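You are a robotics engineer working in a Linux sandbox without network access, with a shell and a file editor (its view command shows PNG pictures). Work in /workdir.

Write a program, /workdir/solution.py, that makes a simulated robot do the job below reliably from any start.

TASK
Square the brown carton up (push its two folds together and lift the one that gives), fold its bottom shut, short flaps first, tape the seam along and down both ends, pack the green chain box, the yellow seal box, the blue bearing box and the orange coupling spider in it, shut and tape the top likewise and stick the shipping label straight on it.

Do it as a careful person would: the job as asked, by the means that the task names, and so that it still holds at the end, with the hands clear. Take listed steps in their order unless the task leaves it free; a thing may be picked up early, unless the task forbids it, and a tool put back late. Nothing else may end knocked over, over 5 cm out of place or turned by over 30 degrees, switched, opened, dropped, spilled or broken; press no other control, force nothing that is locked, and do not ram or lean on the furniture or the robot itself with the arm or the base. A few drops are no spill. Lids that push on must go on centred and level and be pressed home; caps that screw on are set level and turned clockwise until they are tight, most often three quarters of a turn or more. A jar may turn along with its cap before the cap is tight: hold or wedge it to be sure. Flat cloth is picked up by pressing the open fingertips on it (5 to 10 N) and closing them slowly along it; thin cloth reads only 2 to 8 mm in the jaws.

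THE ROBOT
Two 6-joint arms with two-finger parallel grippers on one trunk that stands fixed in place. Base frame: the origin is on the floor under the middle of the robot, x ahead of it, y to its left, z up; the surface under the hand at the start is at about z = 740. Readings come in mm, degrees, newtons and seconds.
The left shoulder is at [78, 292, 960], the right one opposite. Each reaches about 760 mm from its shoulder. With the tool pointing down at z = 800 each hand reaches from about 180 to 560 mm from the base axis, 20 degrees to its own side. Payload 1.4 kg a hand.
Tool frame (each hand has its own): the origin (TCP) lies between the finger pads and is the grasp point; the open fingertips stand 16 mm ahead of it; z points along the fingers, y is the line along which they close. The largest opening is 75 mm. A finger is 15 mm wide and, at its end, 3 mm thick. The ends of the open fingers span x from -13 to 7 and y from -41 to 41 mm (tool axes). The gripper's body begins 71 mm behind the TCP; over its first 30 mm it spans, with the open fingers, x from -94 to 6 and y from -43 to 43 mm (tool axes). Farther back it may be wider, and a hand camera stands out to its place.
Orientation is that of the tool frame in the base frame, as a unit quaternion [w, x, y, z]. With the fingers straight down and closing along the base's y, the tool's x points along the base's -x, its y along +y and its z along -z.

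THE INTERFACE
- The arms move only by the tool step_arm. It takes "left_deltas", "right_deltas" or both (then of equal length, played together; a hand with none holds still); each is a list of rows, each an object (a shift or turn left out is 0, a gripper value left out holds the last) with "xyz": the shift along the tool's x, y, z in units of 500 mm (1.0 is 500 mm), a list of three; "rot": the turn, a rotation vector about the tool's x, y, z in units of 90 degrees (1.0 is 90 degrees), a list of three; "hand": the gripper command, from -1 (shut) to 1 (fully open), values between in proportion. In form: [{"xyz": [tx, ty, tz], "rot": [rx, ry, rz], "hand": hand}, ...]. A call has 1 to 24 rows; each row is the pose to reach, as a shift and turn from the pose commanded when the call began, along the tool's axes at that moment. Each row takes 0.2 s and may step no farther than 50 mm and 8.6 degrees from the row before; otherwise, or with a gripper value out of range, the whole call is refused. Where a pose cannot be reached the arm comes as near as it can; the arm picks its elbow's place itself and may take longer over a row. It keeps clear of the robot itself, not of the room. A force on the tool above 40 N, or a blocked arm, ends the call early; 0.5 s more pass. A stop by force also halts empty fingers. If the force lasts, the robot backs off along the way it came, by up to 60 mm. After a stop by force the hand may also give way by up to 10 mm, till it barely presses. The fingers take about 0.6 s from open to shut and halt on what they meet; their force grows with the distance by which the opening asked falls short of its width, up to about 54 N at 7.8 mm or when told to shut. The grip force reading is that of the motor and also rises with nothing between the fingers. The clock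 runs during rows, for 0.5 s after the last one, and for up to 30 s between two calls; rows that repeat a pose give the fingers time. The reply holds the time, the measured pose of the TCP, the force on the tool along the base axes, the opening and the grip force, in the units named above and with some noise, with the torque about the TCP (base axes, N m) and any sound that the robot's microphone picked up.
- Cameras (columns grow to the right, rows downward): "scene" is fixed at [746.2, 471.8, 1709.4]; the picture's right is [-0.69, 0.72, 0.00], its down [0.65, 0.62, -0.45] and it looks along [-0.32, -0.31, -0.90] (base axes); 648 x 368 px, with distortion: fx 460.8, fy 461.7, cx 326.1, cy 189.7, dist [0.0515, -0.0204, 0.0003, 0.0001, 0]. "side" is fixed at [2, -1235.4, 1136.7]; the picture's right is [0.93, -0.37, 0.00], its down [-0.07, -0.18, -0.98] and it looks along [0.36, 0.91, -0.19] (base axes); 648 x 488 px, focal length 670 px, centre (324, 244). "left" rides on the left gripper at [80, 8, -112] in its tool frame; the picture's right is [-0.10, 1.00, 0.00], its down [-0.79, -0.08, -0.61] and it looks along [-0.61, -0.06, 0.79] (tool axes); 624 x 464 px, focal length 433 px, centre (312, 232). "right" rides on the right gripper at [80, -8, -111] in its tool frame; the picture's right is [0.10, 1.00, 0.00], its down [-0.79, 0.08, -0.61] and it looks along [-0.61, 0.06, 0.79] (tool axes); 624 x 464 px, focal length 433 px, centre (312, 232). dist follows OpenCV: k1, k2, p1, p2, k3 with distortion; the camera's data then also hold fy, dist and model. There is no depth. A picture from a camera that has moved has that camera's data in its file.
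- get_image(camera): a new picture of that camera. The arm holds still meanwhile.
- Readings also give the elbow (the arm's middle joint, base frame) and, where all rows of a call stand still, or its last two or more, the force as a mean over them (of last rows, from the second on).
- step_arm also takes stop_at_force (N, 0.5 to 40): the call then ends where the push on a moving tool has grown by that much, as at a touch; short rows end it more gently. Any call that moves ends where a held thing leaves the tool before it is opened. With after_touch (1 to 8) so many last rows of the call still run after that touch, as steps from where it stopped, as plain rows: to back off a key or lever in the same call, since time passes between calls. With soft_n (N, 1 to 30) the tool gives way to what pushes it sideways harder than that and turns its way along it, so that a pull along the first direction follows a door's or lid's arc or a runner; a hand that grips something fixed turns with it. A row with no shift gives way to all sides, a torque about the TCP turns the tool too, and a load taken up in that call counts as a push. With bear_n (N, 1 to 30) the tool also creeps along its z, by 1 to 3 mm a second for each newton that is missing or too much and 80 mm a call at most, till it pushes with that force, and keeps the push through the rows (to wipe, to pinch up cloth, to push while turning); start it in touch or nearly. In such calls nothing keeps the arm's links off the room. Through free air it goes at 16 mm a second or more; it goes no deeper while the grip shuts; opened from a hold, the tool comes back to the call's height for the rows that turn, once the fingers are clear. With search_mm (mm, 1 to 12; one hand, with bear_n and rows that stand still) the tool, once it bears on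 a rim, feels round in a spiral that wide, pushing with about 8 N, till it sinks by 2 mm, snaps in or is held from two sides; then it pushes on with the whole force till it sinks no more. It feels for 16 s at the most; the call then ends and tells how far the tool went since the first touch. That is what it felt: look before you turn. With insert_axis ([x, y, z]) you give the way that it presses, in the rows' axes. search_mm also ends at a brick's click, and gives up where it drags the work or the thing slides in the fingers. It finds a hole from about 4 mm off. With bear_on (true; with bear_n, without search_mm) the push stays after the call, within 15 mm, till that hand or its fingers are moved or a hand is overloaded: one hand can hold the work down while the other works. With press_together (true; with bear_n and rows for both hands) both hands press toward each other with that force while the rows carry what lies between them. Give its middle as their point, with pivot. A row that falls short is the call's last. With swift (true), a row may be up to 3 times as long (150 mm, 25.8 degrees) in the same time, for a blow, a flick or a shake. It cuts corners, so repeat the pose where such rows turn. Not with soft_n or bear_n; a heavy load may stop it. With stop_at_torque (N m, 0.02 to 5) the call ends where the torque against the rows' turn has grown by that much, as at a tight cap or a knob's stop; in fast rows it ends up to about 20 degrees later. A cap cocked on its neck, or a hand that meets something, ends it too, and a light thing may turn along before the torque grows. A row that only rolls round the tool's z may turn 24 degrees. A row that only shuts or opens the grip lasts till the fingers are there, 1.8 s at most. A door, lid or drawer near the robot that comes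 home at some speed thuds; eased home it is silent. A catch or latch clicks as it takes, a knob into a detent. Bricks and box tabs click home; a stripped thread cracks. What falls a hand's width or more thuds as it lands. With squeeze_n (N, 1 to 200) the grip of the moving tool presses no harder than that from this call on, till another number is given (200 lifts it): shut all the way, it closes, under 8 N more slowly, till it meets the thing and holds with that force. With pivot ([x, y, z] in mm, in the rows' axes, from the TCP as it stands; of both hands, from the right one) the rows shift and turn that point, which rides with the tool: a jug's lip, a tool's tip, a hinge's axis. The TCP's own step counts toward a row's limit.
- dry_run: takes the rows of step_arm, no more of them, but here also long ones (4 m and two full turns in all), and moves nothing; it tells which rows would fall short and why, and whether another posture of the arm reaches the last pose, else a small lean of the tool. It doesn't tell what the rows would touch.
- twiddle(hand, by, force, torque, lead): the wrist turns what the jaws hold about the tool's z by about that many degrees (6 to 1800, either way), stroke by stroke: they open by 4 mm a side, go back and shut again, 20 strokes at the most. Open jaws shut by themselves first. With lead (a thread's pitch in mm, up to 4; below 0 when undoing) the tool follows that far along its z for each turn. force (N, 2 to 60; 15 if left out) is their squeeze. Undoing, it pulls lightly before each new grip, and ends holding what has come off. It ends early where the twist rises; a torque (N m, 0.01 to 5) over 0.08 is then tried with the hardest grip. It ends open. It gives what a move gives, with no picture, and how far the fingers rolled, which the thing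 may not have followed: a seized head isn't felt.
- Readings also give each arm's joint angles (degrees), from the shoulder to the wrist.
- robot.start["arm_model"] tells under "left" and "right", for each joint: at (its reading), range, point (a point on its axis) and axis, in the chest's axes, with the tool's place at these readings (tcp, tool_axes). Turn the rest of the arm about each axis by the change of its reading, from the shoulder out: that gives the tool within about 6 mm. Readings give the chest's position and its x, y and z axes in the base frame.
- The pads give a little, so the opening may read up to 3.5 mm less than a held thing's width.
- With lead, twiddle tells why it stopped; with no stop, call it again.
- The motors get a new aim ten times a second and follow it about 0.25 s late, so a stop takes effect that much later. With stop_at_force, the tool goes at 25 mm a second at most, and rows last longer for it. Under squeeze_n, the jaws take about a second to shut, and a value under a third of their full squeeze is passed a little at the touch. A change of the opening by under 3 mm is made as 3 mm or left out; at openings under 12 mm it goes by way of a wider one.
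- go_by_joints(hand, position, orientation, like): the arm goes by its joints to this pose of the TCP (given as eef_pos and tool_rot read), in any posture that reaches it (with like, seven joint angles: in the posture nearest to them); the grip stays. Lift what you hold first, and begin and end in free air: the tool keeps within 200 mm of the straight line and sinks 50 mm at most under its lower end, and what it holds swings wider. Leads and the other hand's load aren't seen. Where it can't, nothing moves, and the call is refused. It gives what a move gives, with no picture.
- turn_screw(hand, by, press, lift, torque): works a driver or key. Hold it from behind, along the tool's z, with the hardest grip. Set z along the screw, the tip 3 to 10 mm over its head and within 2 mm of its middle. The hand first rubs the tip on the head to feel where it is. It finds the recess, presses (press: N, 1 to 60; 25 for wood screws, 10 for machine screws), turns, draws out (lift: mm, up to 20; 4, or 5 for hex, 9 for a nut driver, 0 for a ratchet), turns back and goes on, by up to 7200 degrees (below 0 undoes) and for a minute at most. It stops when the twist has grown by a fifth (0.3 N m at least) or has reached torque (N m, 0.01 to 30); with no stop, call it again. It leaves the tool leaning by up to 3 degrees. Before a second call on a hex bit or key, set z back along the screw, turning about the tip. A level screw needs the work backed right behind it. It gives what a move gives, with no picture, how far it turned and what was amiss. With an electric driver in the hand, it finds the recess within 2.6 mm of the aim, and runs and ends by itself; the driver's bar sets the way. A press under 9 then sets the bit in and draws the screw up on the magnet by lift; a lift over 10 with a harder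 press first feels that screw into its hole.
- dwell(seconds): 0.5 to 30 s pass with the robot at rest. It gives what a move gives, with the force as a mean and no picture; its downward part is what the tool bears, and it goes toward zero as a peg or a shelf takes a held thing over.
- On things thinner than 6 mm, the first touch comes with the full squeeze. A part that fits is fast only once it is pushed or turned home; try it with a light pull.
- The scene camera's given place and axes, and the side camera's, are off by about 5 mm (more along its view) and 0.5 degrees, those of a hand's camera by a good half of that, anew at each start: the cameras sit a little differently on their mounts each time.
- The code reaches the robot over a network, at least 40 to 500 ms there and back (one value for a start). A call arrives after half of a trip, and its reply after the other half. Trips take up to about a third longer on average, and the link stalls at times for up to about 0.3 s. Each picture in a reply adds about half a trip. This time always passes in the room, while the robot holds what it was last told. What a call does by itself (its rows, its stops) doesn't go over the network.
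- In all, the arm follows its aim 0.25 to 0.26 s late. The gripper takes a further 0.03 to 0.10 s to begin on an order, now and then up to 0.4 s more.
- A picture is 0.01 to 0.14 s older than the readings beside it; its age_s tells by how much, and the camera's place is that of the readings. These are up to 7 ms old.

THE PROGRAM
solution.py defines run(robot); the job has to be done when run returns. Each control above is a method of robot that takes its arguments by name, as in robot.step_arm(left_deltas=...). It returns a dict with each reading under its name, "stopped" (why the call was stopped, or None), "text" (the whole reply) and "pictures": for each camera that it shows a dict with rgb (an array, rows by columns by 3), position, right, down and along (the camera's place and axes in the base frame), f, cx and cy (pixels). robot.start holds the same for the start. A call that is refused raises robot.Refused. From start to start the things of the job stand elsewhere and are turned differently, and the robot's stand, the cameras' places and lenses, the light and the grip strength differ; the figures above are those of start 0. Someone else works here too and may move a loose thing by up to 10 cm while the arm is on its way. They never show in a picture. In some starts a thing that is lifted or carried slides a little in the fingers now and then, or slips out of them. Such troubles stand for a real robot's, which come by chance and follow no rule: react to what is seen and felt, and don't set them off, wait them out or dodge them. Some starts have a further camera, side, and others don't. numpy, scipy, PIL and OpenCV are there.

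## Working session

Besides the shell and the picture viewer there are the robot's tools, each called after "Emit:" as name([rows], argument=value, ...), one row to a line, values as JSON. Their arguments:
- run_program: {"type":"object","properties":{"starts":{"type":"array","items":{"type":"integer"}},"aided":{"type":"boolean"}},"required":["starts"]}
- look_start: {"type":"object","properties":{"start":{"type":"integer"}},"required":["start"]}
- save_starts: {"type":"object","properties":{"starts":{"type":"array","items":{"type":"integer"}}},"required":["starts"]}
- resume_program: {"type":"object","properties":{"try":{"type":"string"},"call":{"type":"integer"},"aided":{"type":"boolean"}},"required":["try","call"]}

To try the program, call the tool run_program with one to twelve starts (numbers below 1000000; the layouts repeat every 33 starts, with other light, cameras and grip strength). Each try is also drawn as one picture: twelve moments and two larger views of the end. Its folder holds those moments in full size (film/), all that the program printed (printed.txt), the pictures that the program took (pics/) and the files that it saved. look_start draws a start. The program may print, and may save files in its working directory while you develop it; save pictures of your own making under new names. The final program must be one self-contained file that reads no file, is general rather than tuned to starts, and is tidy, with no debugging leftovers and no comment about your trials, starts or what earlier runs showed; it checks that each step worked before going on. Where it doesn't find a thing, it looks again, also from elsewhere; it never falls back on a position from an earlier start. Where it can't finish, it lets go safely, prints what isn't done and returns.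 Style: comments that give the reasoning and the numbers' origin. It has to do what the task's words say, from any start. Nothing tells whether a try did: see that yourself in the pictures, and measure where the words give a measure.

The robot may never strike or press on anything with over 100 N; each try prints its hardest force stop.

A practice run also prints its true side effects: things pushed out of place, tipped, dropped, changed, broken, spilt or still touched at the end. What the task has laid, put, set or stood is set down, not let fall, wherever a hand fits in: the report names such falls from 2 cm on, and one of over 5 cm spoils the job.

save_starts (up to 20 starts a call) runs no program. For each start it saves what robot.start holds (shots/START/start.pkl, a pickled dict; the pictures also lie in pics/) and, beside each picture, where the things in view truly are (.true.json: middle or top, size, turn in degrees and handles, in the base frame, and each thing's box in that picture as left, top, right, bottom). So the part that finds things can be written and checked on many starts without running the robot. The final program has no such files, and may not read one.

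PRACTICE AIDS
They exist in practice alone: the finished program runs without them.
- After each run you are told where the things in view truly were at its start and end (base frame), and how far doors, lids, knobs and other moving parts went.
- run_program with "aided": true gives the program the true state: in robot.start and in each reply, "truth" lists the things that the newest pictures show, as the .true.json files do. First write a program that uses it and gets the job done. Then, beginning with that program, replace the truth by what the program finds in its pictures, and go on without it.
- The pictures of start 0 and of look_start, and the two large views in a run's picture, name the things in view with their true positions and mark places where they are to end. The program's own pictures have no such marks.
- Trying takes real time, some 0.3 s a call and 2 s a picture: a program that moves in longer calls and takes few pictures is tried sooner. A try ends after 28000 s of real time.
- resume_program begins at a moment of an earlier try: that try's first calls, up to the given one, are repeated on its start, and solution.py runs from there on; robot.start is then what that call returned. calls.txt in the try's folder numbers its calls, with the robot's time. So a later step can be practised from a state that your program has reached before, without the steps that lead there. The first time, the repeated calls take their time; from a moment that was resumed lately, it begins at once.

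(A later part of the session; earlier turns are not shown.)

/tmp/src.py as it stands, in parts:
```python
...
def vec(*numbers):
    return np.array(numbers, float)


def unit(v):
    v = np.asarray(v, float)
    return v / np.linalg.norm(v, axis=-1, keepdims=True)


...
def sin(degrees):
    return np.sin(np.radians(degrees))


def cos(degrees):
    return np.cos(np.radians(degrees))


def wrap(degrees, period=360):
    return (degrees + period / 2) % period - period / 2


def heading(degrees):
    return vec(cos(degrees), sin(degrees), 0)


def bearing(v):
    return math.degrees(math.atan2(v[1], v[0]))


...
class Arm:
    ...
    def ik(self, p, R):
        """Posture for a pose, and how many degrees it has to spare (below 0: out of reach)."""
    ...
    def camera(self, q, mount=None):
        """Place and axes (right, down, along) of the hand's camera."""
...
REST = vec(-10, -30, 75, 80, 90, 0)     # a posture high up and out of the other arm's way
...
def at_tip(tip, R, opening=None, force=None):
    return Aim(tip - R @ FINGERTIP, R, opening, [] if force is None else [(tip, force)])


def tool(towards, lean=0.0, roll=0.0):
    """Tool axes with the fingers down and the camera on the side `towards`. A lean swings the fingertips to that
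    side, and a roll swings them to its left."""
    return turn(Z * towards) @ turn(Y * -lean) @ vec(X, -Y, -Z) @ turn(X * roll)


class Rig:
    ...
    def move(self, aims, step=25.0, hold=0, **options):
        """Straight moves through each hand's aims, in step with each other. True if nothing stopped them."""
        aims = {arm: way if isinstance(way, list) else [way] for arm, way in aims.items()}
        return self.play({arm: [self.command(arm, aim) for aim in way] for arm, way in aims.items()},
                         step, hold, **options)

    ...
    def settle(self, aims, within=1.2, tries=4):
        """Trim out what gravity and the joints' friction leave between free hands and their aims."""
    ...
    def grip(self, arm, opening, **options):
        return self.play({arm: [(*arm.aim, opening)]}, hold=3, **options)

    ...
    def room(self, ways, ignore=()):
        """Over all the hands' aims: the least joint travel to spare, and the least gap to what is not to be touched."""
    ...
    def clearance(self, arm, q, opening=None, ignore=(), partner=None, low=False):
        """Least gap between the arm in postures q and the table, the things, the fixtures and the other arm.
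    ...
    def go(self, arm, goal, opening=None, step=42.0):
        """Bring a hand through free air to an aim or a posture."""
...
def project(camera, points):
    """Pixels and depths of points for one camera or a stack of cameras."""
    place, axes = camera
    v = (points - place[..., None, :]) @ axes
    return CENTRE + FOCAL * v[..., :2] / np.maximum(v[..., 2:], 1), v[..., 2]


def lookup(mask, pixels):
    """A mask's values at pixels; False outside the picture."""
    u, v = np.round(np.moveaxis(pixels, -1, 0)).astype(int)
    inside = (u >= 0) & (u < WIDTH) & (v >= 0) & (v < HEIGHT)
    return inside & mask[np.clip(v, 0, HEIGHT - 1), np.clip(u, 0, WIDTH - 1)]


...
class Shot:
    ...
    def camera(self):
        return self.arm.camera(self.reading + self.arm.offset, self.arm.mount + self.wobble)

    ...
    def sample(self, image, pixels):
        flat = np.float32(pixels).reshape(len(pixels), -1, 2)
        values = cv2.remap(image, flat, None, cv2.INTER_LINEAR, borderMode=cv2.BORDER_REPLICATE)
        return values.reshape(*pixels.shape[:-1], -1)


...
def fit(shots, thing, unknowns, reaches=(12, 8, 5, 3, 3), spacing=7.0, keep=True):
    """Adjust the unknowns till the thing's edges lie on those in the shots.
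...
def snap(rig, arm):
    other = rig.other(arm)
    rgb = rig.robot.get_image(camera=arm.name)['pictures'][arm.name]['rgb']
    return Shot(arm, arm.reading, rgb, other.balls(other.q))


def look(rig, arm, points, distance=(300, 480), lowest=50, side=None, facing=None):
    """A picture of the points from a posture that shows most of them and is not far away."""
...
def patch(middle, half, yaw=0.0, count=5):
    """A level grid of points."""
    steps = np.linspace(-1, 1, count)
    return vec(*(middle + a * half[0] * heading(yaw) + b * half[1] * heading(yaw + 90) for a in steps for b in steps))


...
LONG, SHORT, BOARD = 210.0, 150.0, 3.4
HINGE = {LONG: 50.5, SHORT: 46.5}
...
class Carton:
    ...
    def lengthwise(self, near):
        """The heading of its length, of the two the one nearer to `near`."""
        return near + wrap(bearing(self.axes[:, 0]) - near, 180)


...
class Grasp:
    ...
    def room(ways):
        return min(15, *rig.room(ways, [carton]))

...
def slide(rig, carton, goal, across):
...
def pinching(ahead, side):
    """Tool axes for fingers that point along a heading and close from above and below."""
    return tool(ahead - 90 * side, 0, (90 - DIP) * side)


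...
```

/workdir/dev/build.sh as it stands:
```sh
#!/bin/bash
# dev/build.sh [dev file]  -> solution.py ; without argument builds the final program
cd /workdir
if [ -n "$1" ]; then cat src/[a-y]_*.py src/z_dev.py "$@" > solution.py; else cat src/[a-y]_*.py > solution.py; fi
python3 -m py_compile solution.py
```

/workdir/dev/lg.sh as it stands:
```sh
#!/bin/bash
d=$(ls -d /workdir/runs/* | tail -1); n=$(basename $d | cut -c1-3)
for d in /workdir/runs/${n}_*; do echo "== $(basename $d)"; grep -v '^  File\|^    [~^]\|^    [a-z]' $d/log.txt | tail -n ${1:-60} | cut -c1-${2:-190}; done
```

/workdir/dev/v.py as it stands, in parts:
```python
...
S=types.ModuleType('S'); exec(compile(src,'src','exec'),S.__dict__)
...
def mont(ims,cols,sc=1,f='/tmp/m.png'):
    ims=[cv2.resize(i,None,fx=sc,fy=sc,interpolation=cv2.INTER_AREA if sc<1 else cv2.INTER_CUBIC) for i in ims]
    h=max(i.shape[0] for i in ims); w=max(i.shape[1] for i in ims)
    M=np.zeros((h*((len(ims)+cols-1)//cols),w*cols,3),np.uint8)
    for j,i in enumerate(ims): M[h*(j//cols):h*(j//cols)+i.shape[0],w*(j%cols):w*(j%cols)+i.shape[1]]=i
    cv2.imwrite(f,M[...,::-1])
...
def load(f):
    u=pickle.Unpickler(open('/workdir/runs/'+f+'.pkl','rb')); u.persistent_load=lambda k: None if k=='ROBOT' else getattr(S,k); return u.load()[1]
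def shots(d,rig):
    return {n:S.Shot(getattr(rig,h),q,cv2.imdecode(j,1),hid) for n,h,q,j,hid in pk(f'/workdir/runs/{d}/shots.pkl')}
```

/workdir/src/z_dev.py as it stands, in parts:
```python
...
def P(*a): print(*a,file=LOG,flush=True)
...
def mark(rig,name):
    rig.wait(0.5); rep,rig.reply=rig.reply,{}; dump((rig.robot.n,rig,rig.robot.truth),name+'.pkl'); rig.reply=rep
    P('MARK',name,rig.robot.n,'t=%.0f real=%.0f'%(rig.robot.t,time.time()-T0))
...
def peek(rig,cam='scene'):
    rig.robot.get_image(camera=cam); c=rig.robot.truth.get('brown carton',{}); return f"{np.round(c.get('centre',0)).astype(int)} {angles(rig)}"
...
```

Emit:
resume_program(try="053_start17", call=718, aided=true)

```text
start 17: the program ran to its end; ended at 1349 s after 55 calls; force stops 0; side effects: sp label is still touched; picture: runs/054_start17/film.png
truly, at the start (base frame, mm): brown carton middle [461.0, 97.0, 742.0], turned -66.0 degrees; green chain box middle [470.0, 394.0, 752.0], turned 174.0 degrees; brown carton inside top [421.0, 79.0, 818.0], turned -66.0 degrees; yellow seal box middle [598.0, 308.0, 755.0], turned -13.0 degrees; blue bearing box middle [627.0, 459.0, 750.0], turned -10.0 degrees; orange coupling spider middle [653.0, 94.0, 749.0], turned -169.0 degrees; shipping label middle [478.0, -413.0, 815.0], turned -58.0 degrees; brown carton back bottom flap middle [442.0, -76.0, 751.0], turned to 0.0 degrees (shut 90.0, open 0.0); brown carton front bottom flap middle [380.0, 61.0, 742.0], turned to 0.0 degrees (shut 90.0, open 0.0); brown carton left bottom flap middle [371.0, 90.0, 748.0], turned to 0.0 degrees (shut 90.0, open 0.0); brown carton right bottom flap middle [458.0, -102.0, 744.0], turned to -0.0 degrees (shut 90.0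, open 0.0); brown carton back wall middle [523.0, -39.0, 751.0], turned to 178.0 degrees (shut 90.0, open 0.0); brown carton left wall middle [449.0, 125.0, 748.0], turned to 2.0 degrees (shut 90.0, open 0.0); red tape gun middle [506.0, -234.0, 769.0], turned -2.0 degrees; brown carton back top flap middle [604.0, -2.0, 751.0], turned to 0.0 degrees (shut 90.0, open 0.0); brown carton left top flap middle [526.0, 160.0, 748.0], turned to 0.0 degrees (shut 90.0, open 0.0)
truly, at the end (base frame, mm): brown carton middle [402.0, 87.0, 792.0], turned 31.0 degrees; orange coupling spider middle [438.0, 37.0, 804.0], turned 94.0 degrees; shipping label middle [516.0, -392.0, 930.0], turned -58.0 degrees; label feeder middle [500.0, -399.0, 777.0], turned -58.0 degrees; red tape gun middle [626.0, -402.0, 769.0], turned -70.0 degrees; brown carton back wall middle [485.0, -43.0, 792.0], turned to 91.6 degrees (shut 90.0, open 0.0); brown carton back top flap middle [465.0, -10.0, 843.0], turned to 90.6 degrees (shut 90.0, open 0.0); brown carton left top flap middle [384.0, -13.0, 836.0], turned to 94.7 degrees (shut 90.0, open 0.0); brown carton left wall middle [352.0, -34.0, 792.0], turned to 88.4 degrees (shut 90.0, open 0.0)
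truly, parts that move: brown carton back bottom flap turns from 90 (shut) to 0 (open) degrees: 0 at the start, 0 to 90.2 on the way, 90 at the end; brown carton front bottom flap turns from 90 (shut) to 0 (open) degrees: 0 at the start, 0 to 90.2 on the way, 90 at the end; brown carton left bottom flap turns from 90 (shut) to 0 (open) degrees: 0 at the start, 0 to 89.9 on the way, 89.7 at the end; brown carton right bottom flap turns from 90 (shut) to 0 (open) degrees: -0 at the start, -0 to 89.9 on the way, 89.7 at the end; brown carton back wall turns from 90 (shut) to 0 (open) degrees: 178 at the start, 91.6 to 178 on the way, 91.6 at the end; brown carton left wall turns from 90 (shut) to 0 (open) degrees: 2 at the start, 2 to 88.4 on the way, 88.4 at the end; brown carton back top flap turns from 90 (shut) to 0 (open) degrees: 0 at the start, -0.7 to 90.8 on the way, 90.6 at the end; brown carton left top flap turns from 90 (shut) to 0 (open) degrees: 0 at the start, 0 to 169.9 on the way, 94.7 at the end
```

```bash
cd /workdir && dev/lg.sh 70 250; cd dev; python3 - <<'E'
from v import *
d=sorted(os.listdir('/workdir/runs'))[-1]; rig=load(d+'/swivel'); sh=shots(d,rig)
mont([sh[n].rgb for n in list(sh)[-7:]]+[cv2.imread(sorted(glob.glob(f'/workdir/runs/{d}/pics/*scene.png'))[-1])[...,::-1]],4,0.6)
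E
```

```text
== 054_start17
   bare_stretches 728 ['seam']
['seam']
   roomiest 728 15
   watch 743 0.77 [429.6  16.4 210.2] op[88.7] [90 90 90 90 90 90 90 90] | bbf=90 btf=91 fbf=90 ftf=90 lbf=90 ltf=95 lw=88 rbf=90 rtf=97
MARK swivel 744 t=1314 real=447
   sight 747 label  True 0.63 [ 461.7 -419.    31.8] ([478, -413, 815], -58.0)
(np.float64(37.10222833676252), np.float64(65.00809672872037))
{'centre': [478.0, -413.0, 815.0], 'size': [76.0, 114.0, 0.0], 'yaw': -58.0, 'tilt': 0, 'foot_top_z': [814.0, 816.0]} [ 425.1 -442.1  814.4] []
0.5 {'centre': [481.0, -412.0, 826.0], 'size': [76.0, 114.0, 0.0], 'yaw': -58.0, 'tilt': 0, 'foot_top_z': [815.0, 838.0]}
MARK pinch 760 t=1339 real=471
[-0.6 -0.4 -1.5] [ 435.6 -437.   838.1] {'centre': [487.0, -410.0, 833.0], 'size': [76.0, 114.0, 0.0], 'yaw': -58.0, 'tilt': 16, 'foot_top_z': [815.0, 850.0]} ['snap']
[ 0.2 -0.7 -2.3] [ 446.4 -429.9  863.5] {'centre': [494.0, -405.0, 845.0], 'size': [76.0, 114.0, 0.0], 'yaw': -58.0, 'tilt': 32, 'foot_top_z': [815.0, 875.0]} ['snap']
[-1.2  0.8 -0.8] [ 461.2 -419.2  896.7] {'centre': [501.0, -399.0, 867.0], 'size': [76.0, 114.0, 0.0], 'yaw': -57.0, 'tilt': 49, 'foot_top_z': [826.0, 908.0]} ['snap']
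{'centre': [515.0, -392.0, 930.0], 'size': [76.0, 114.0, 0.0], 'yaw': -58.0, 'tilt': 49, 'foot_top_z': [888.0, 971.0]}
MARK peeled 773 t=1349 real=490
```

View /tmp/m.png

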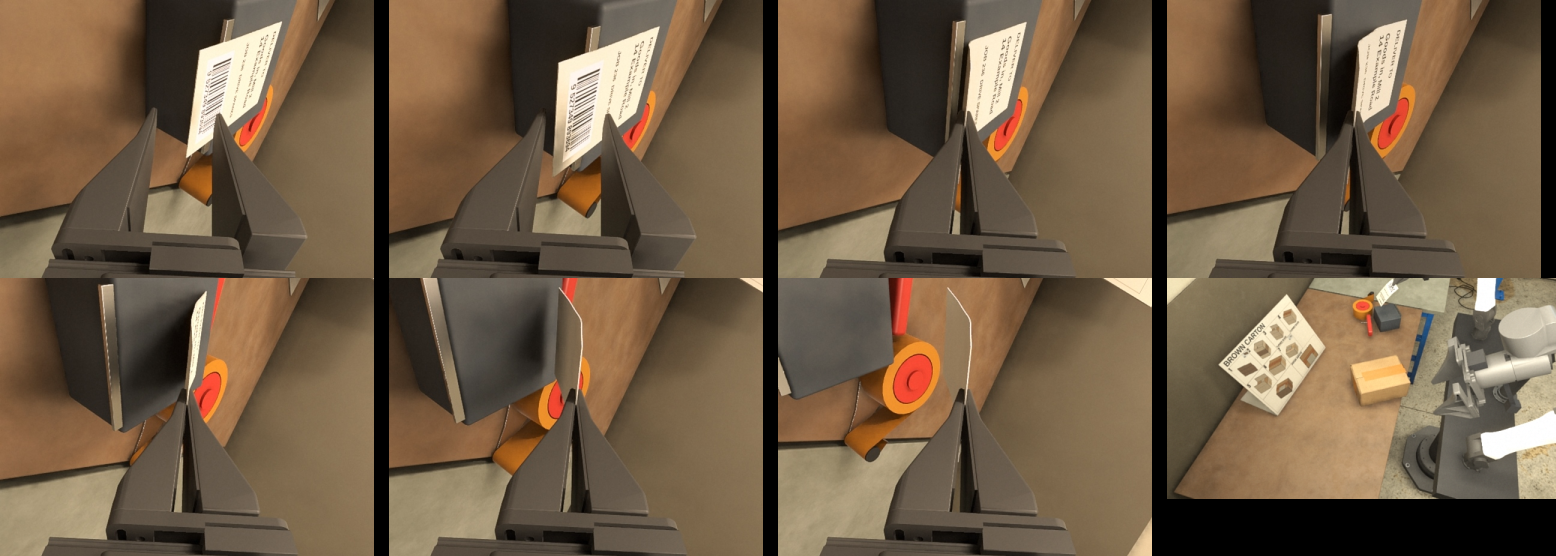

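```bash
cd /workdir
cat > dev/s9.py <<'E'
FROM='054_start17/peeled'
def main(rig):
    carton=rig.things[-1]; feeder=rig.things[1]; arm=rig.right; left=rig.left; side=-1
    def lab():
        peek(rig); T=rig.robot.truth; t=T['shipping label']; c=np.add(T['brown carton']['centre'],T['brown carton back wall']['centre'])/2; a=heading(T['brown carton']['yaw']); r=t['centre']-c
        return np.round([r@a,r@np.cross(Z,a),r[2]]),round(wrap(t['yaw']+90-T['brown carton']['yaw'],180)),t['tilt'],t['foot_top_z'],c
    ahead=carton.lengthwise(40); mid=carton.middle+Z*(HINGE[LONG]+BOARD)+heading(ahead-90)*33; R=pinching(ahead,side); d=heading(ahead)
    def lay(a,up=0,op=0): return at_tip(mid+d*(57-99*cos(a))+Z*(99*sin(a)+up),R,op)
    rig.go(arm,lay(48,35)); rig.settle({arm:lay(48,35)}); P(lab())
    look(rig,left,patch(mid+Z*30,(70,50),ahead),(260,360),55); mark(rig,'above')
    for a in (48,40,30,20,10,3):
        rig.move({arm:lay(a)},6,hold=1); P(a,arm.tip-mid,lab()); snap(rig,left)
    def dab(u,up,f=0): return at_tip(mid+d*u+Z*up,tool(ahead+90,-15,0),0,-Z*f)
    def dab(u,up,f=0): return at_tip(mid+d*u+Z*up,tool(ahead+90,-20,20),0,-Z*f)
    P(rig.room({left:[dab(u,z) for u in(45,-48) for z in(0,40)]},[carton]),rig.clearance(left,left.ik(dab(30,0).p,dab(30,0).R)[0],0,[carton],low=True))
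    rig.go(left,dab(40,40)); rig.move({left:dab(40,12)},12); rig.settle({left:dab(40,12)},2,2); rig.move({left:dab(40,0,7)},6,hold=2); P(left.tip-mid,lab()); snap(rig,arm); mark(rig,'held')
    rig.grip(arm,12,squeeze_n=200); P(lab()); snap(rig,arm)
    for back,up in ((12,5),(30,9),(50,30)):
        rig.move({arm:at_tip(mid+d*(-42-back)+Z*up,R,12)},5,hold=1); P(back,arm.force,lab()); snap(rig,arm)
    rig.go(arm,REST)
    for u in (40,52,24,8,-8,-24,-38,-50):
        rig.move({left:[dab(u,12),dab(u,0,7),dab(u,0,7),dab(u,12)]},6)
    P(lab()); rig.move({left:dab(-50,50)}); look(rig,left,patch(mid,(90,60),ahead),(240,320),35); mark(rig,'done')
E
dev/build.sh dev/s9.py; cd dev; python3 - <<'E'
from v import *
np.set_printoptions(precision=1)
rig=load('053_start17/crash'); sh=shots('054_start17',rig); c=rig.things[-1]; c.flaps[:]=90; Z=S.Z
along=S.heading(c.lengthwise(160)); top=c.middle+Z*53.9; pts=top+np.linspace(-96,96,25)[:,None]*along
for n in list(sh)[:3]:
    s=sh[n]; S.fit([s],c,[(s.wobble,3*S.WOBBLE)],(10,6,4))
    a=pts[:,None]+np.cross(Z,along)*S.vec(-16, -12, -8, 8, 12, 16, -50, -42, -34, 34, 42, 50)[:,None]; px=S.project(s.camera,a.reshape(-1,3))[0].reshape(len(pts),-1,2)
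    w=s.sample(s.hues,px)[...,1:].sum(-1); e=s.camera[0]-top
    print(n,round(S.bearing(e)),round(np.degrees(np.arcsin(S.unit(e)[2]))),(np.median(w[:,:6],1)-np.median(w[:,6:],1)),S.lookup(s.clear,px).all(1).astype(int))
E
```

```text
720 166 62 [0.  0.1 0.1 0.5 1.3 1.3 1.2 1.2 1.1 1.1 1.  0.9 0.8 0.7 0.6 0.6 0.5 0.4 0.5 0.6 0.8 0.8 0.5 0.3 0.2] [0 1 1 1 1 1 1 1 1 1 1 1 1 1 1 1 1 1 1 1 0 0 0 0 0]
722 153 67 [ 0.   0.1  0.1  0.5  1.3  1.2  1.2  1.1  1.1  1.   0.9  0.8  0.7  0.5  0.3  0.2 -0.  -0.2 -0.3 -0.4 -0.4 -0.5 -0.5 -0.5 -0.5] [1 1 1 1 1 1 1 1 1 1 1 1 1 1 1 1 1 1 1 0 1 1 0 0 0]
724 160 65 [-0.   0.  -0.   0.4  1.2  1.2  1.2  1.1  1.1  1.   1.   0.9  0.8  0.7  0.6  0.5  0.3  0.2  0.  -0.1  0.1  0.1  0.1  0.1 -0.1] [1 1 1 1 1 1 1 1 1 1 1 1 1 1 1 1 1 1 0 1 1 1 0 0 0]
```

Emit:
resume_program(try="054_start17", call=773, aided=true)

```text
start 17: the program ran to its end; ended at 1368 s after 25 calls; force stops 0; side effects: sp label is still touched; picture: runs/055_start17/film.png
truly, at the start (base frame, mm): brown carton middle [461.0, 97.0, 742.0], turned -66.0 degrees; green chain box middle [470.0, 394.0, 752.0], turned 174.0 degrees; brown carton inside top [421.0, 79.0, 818.0], turned -66.0 degrees; yellow seal box middle [598.0, 308.0, 755.0], turned -13.0 degrees; blue bearing box middle [627.0, 459.0, 750.0], turned -10.0 degrees; orange coupling spider middle [653.0, 94.0, 749.0], turned -169.0 degrees; shipping label middle [478.0, -413.0, 815.0], turned -58.0 degrees; brown carton back bottom flap middle [442.0, -76.0, 751.0], turned to 0.0 degrees (shut 90.0, open 0.0); brown carton front bottom flap middle [380.0, 61.0, 742.0], turned to 0.0 degrees (shut 90.0, open 0.0); brown carton left bottom flap middle [371.0, 90.0, 748.0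], turned to 0.0 degrees (shut 90.0, open 0.0); brown carton right bottom flap middle [458.0, -102.0, 744.0], turned to -0.0 degrees (shut 90.0, open 0.0); brown carton back wall middle [523.0, -39.0, 751.0], turned to 178.0 degrees (shut 90.0, open 0.0); brown carton left wall middle [449.0, 125.0, 748.0], turned to 2.0 degrees (shut 90.0, open 0.0); red tape gun middle [506.0, -234.0, 769.0], turned -2.0 degrees; brown carton back top flap middle [604.0, -2.0, 751.0], turned to 0.0 degrees (shut 90.0, open 0.0); brown carton left top flap middle [526.0, 160.0, 748.0], turned to 0.0 degrees (shut 90.0, open 0.0)
truly, at the end (base frame, mm): brown carton middle [402.0, 87.0, 792.0], turned 31.0 degrees; shipping label middle [455.0, -11.0, 856.0], turned -59.0 degrees; brown carton left top flap middle [385.0, -13.0, 836.0], turned to 94.1 degrees (shut 90.0, open 0.0); brown carton back top flap middle [466.0, -10.0, 843.0], turned to 90.6 degrees (shut 90.0, open 0.0); brown carton left wall middle [353.0, -33.0, 792.0], turned to 88.4 degrees (shut 90.0, open 0.0); brown carton front top flap middle [422.0, 54.0, 843.0], turned to 90.5 degrees (shut 90.0, open 0.0); brown carton back wall middle [485.0, -42.0, 792.0], turned to 91.6 degrees (shut 90.0, open 0.0); brown carton right top flap middle [503.0, 57.0, 835.0], turned to 95.9 degrees (shut 90.0, open 0.0); brown carton right wall middle [535.0, 78.0, 792.0], turned to 88.4 degrees (shut 90.0, open 0.0); label feeder middle [500.0, -399.0, 777.0], turned -58.0 degrees
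truly, parts that move: brown carton back bottom flap turns from 90 (shut) to 0 (open) degrees: 0 at the start, 0 to 0 on the way, 0 at the end; brown carton front bottom flap turns from 90 (shut) to 0 (open) degrees: 0 at the start, 0 to 0 on the way, 0 at the end; brown carton left bottom flap turns from 90 (shut) to 0 (open) degrees: 0 at the start, 0 to 0 on the way, 0 at the end; brown carton right bottom flap turns from 90 (shut) to 0 (open) degrees: -0 at the start, -0 to -0 on the way, -0 at the end; brown carton back wall turns from 90 (shut) to 0 (open) degrees: 178 at the start, 91.6 to 178 on the way, 91.6 at the end; brown carton left wall turns from 90 (shut) to 0 (open) degrees: 2 at the start, 2 to 88.4 on the way, 88.4 at the end; brown carton back top flap turns from 90 (shut) to 0 (open) degrees: 0 at the start, 0 to 90.6 on the way, 90.6 at the end; brown carton left top flap turns from 90 (shut) to 0 (open) degrees: 0 at the start, 0 to 95.1 on the way, 94.1 at the end
```

```bash
cd /workdir && dev/lg.sh 70 200 | sed 's/array//g'; cd dev; python3 - <<'E'
from v import *
d=sorted(os.listdir('/workdir/runs'))[-1]; rig=load(d+'/above'); sh=shots(d,rig); L=list(sh); print(L)
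mont([sh[n].rgb[:340,60:560] for n in [L[k] for k in (0,2,4,6,7,9,10,-1)]],4,0.75)
E
```

```text
== 055_start17
(([ 13., -34., 134.]), 0, 49, [885.0, 967.0], ([443.5,  22. , 792. ]))
MARK above 779 t=1357 real=88
48 [-8.8 -4.9 74.6] (([ 12., -34., 101.]), 0, 49, [852.0, 934.0], ([443.5,  22. , 792. ]))
40 [-17.   -9.4  62. ] (([  6., -34.,  90.]), 0, 44, [844.0, 921.0], ([443.5,  22. , 792. ]))
30 [-25.8 -15.   49.3] (([  0., -34.,  84.]), 0, 35, [844.0, 908.0], ([443.5,  22. , 792. ]))
20 [-31.5 -18.9  34.6] (([ -4., -34.,  77.]), 0, 25, [844.0, 894.0], ([443.5,  22. , 792. ]))
10 [-35.6 -22.2  18.2] (([ -7., -34.,  69.]), 0, 13, [844.0, 878.0], ([443.5,  22. , 792. ]))
3 [-36.5 -23.    7.6] (([ -7., -34.,  64.]), 0, 2, [844.0, 868.0], ([443.5,  22. , 792. ]))
(np.float64(-16.927216837856463), np.float64(-16.927216837856463)) 61.44050011353586
Traceback (most recent call last):
<run_path>.Trouble: the left hand cannot reach [483.  14. 901.]

MARK crash 798 t=1368 real=122
[778, 782, 785, 788, 791, 794, 797]Traceback (most recent call last):
  File "<stdin>", line 3, in <module>
IndexError: list index out of range
```

View /tmp/m.png

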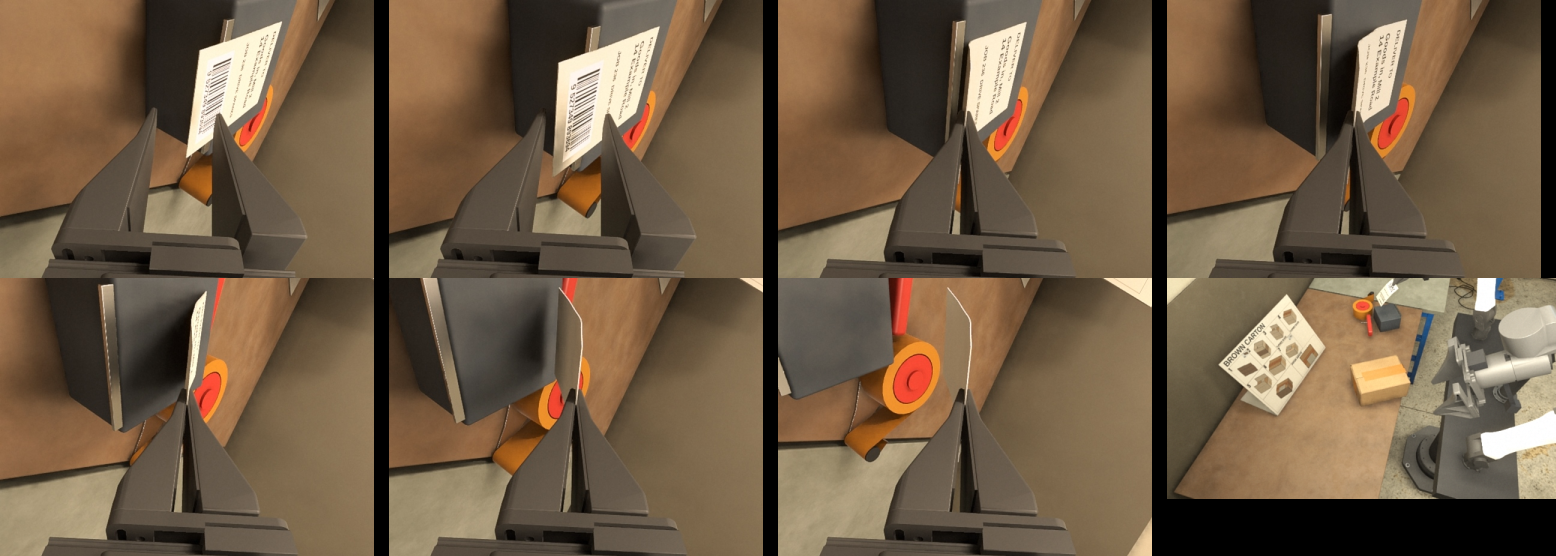

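```bash
cd /workdir && ls src dev && wc -l src/*.py
```

```text
dev:
aik.py
b.sh
build.sh
c1.py
c2.py
c3.py
c4.py
c5.py
c6.py
c7.py
c8.py
cam.py
d1.py
d2.py
d3.py
d4.py
d5.py
d6.py
d7.py
e1.py
e10.py
e11.py
e12.py
e13.py
e2.py
e3.py
e4.py
e5.py
e6.py
e7.py
e8.py
e9.py
fake.py
fitk.py
k.py
k1.py
k2.py
k3.py
k4.py
k5.py
k6.py
lg.sh
lib0.py
lib1.py
lib2.py
mont.py
s1.py
s2.py
s3.py
s4.py
s5.py
s6.py
s7.py
s8.py
s9.py
t1.py
t10.py
t11.py
t12.py
t13.py
t14.py
t15.py
t2.py
t3.py
t4.py
t5.py
t6.py
t7.py
t8.py
t9.py
t_fk.py
v.py

src:
a_base.py
b_arm.py
c_rig.py
d_eyes.py
e_things.py
f_survey.py
g_handle.py
h_carton.py
i_square.py
j_tip.py
k_flaps.py
l_tape.py
m_pack.py
n_label.py
z_dev.py
    86 src/a_base.py
   127 src/b_arm.py
   220 src/c_rig.py
   309 src/d_eyes.py
   188 src/e_things.py
   165 src/f_survey.py
   193 src/g_handle.py
   146 src/h_carton.py
   105 src/i_square.py
    66 src/j_tip.py
   148 src/k_flaps.py
   215 src/l_tape.py
   112 src/m_pack.py
    18 src/n_label.py
    89 src/z_dev.py
  2187 total
```

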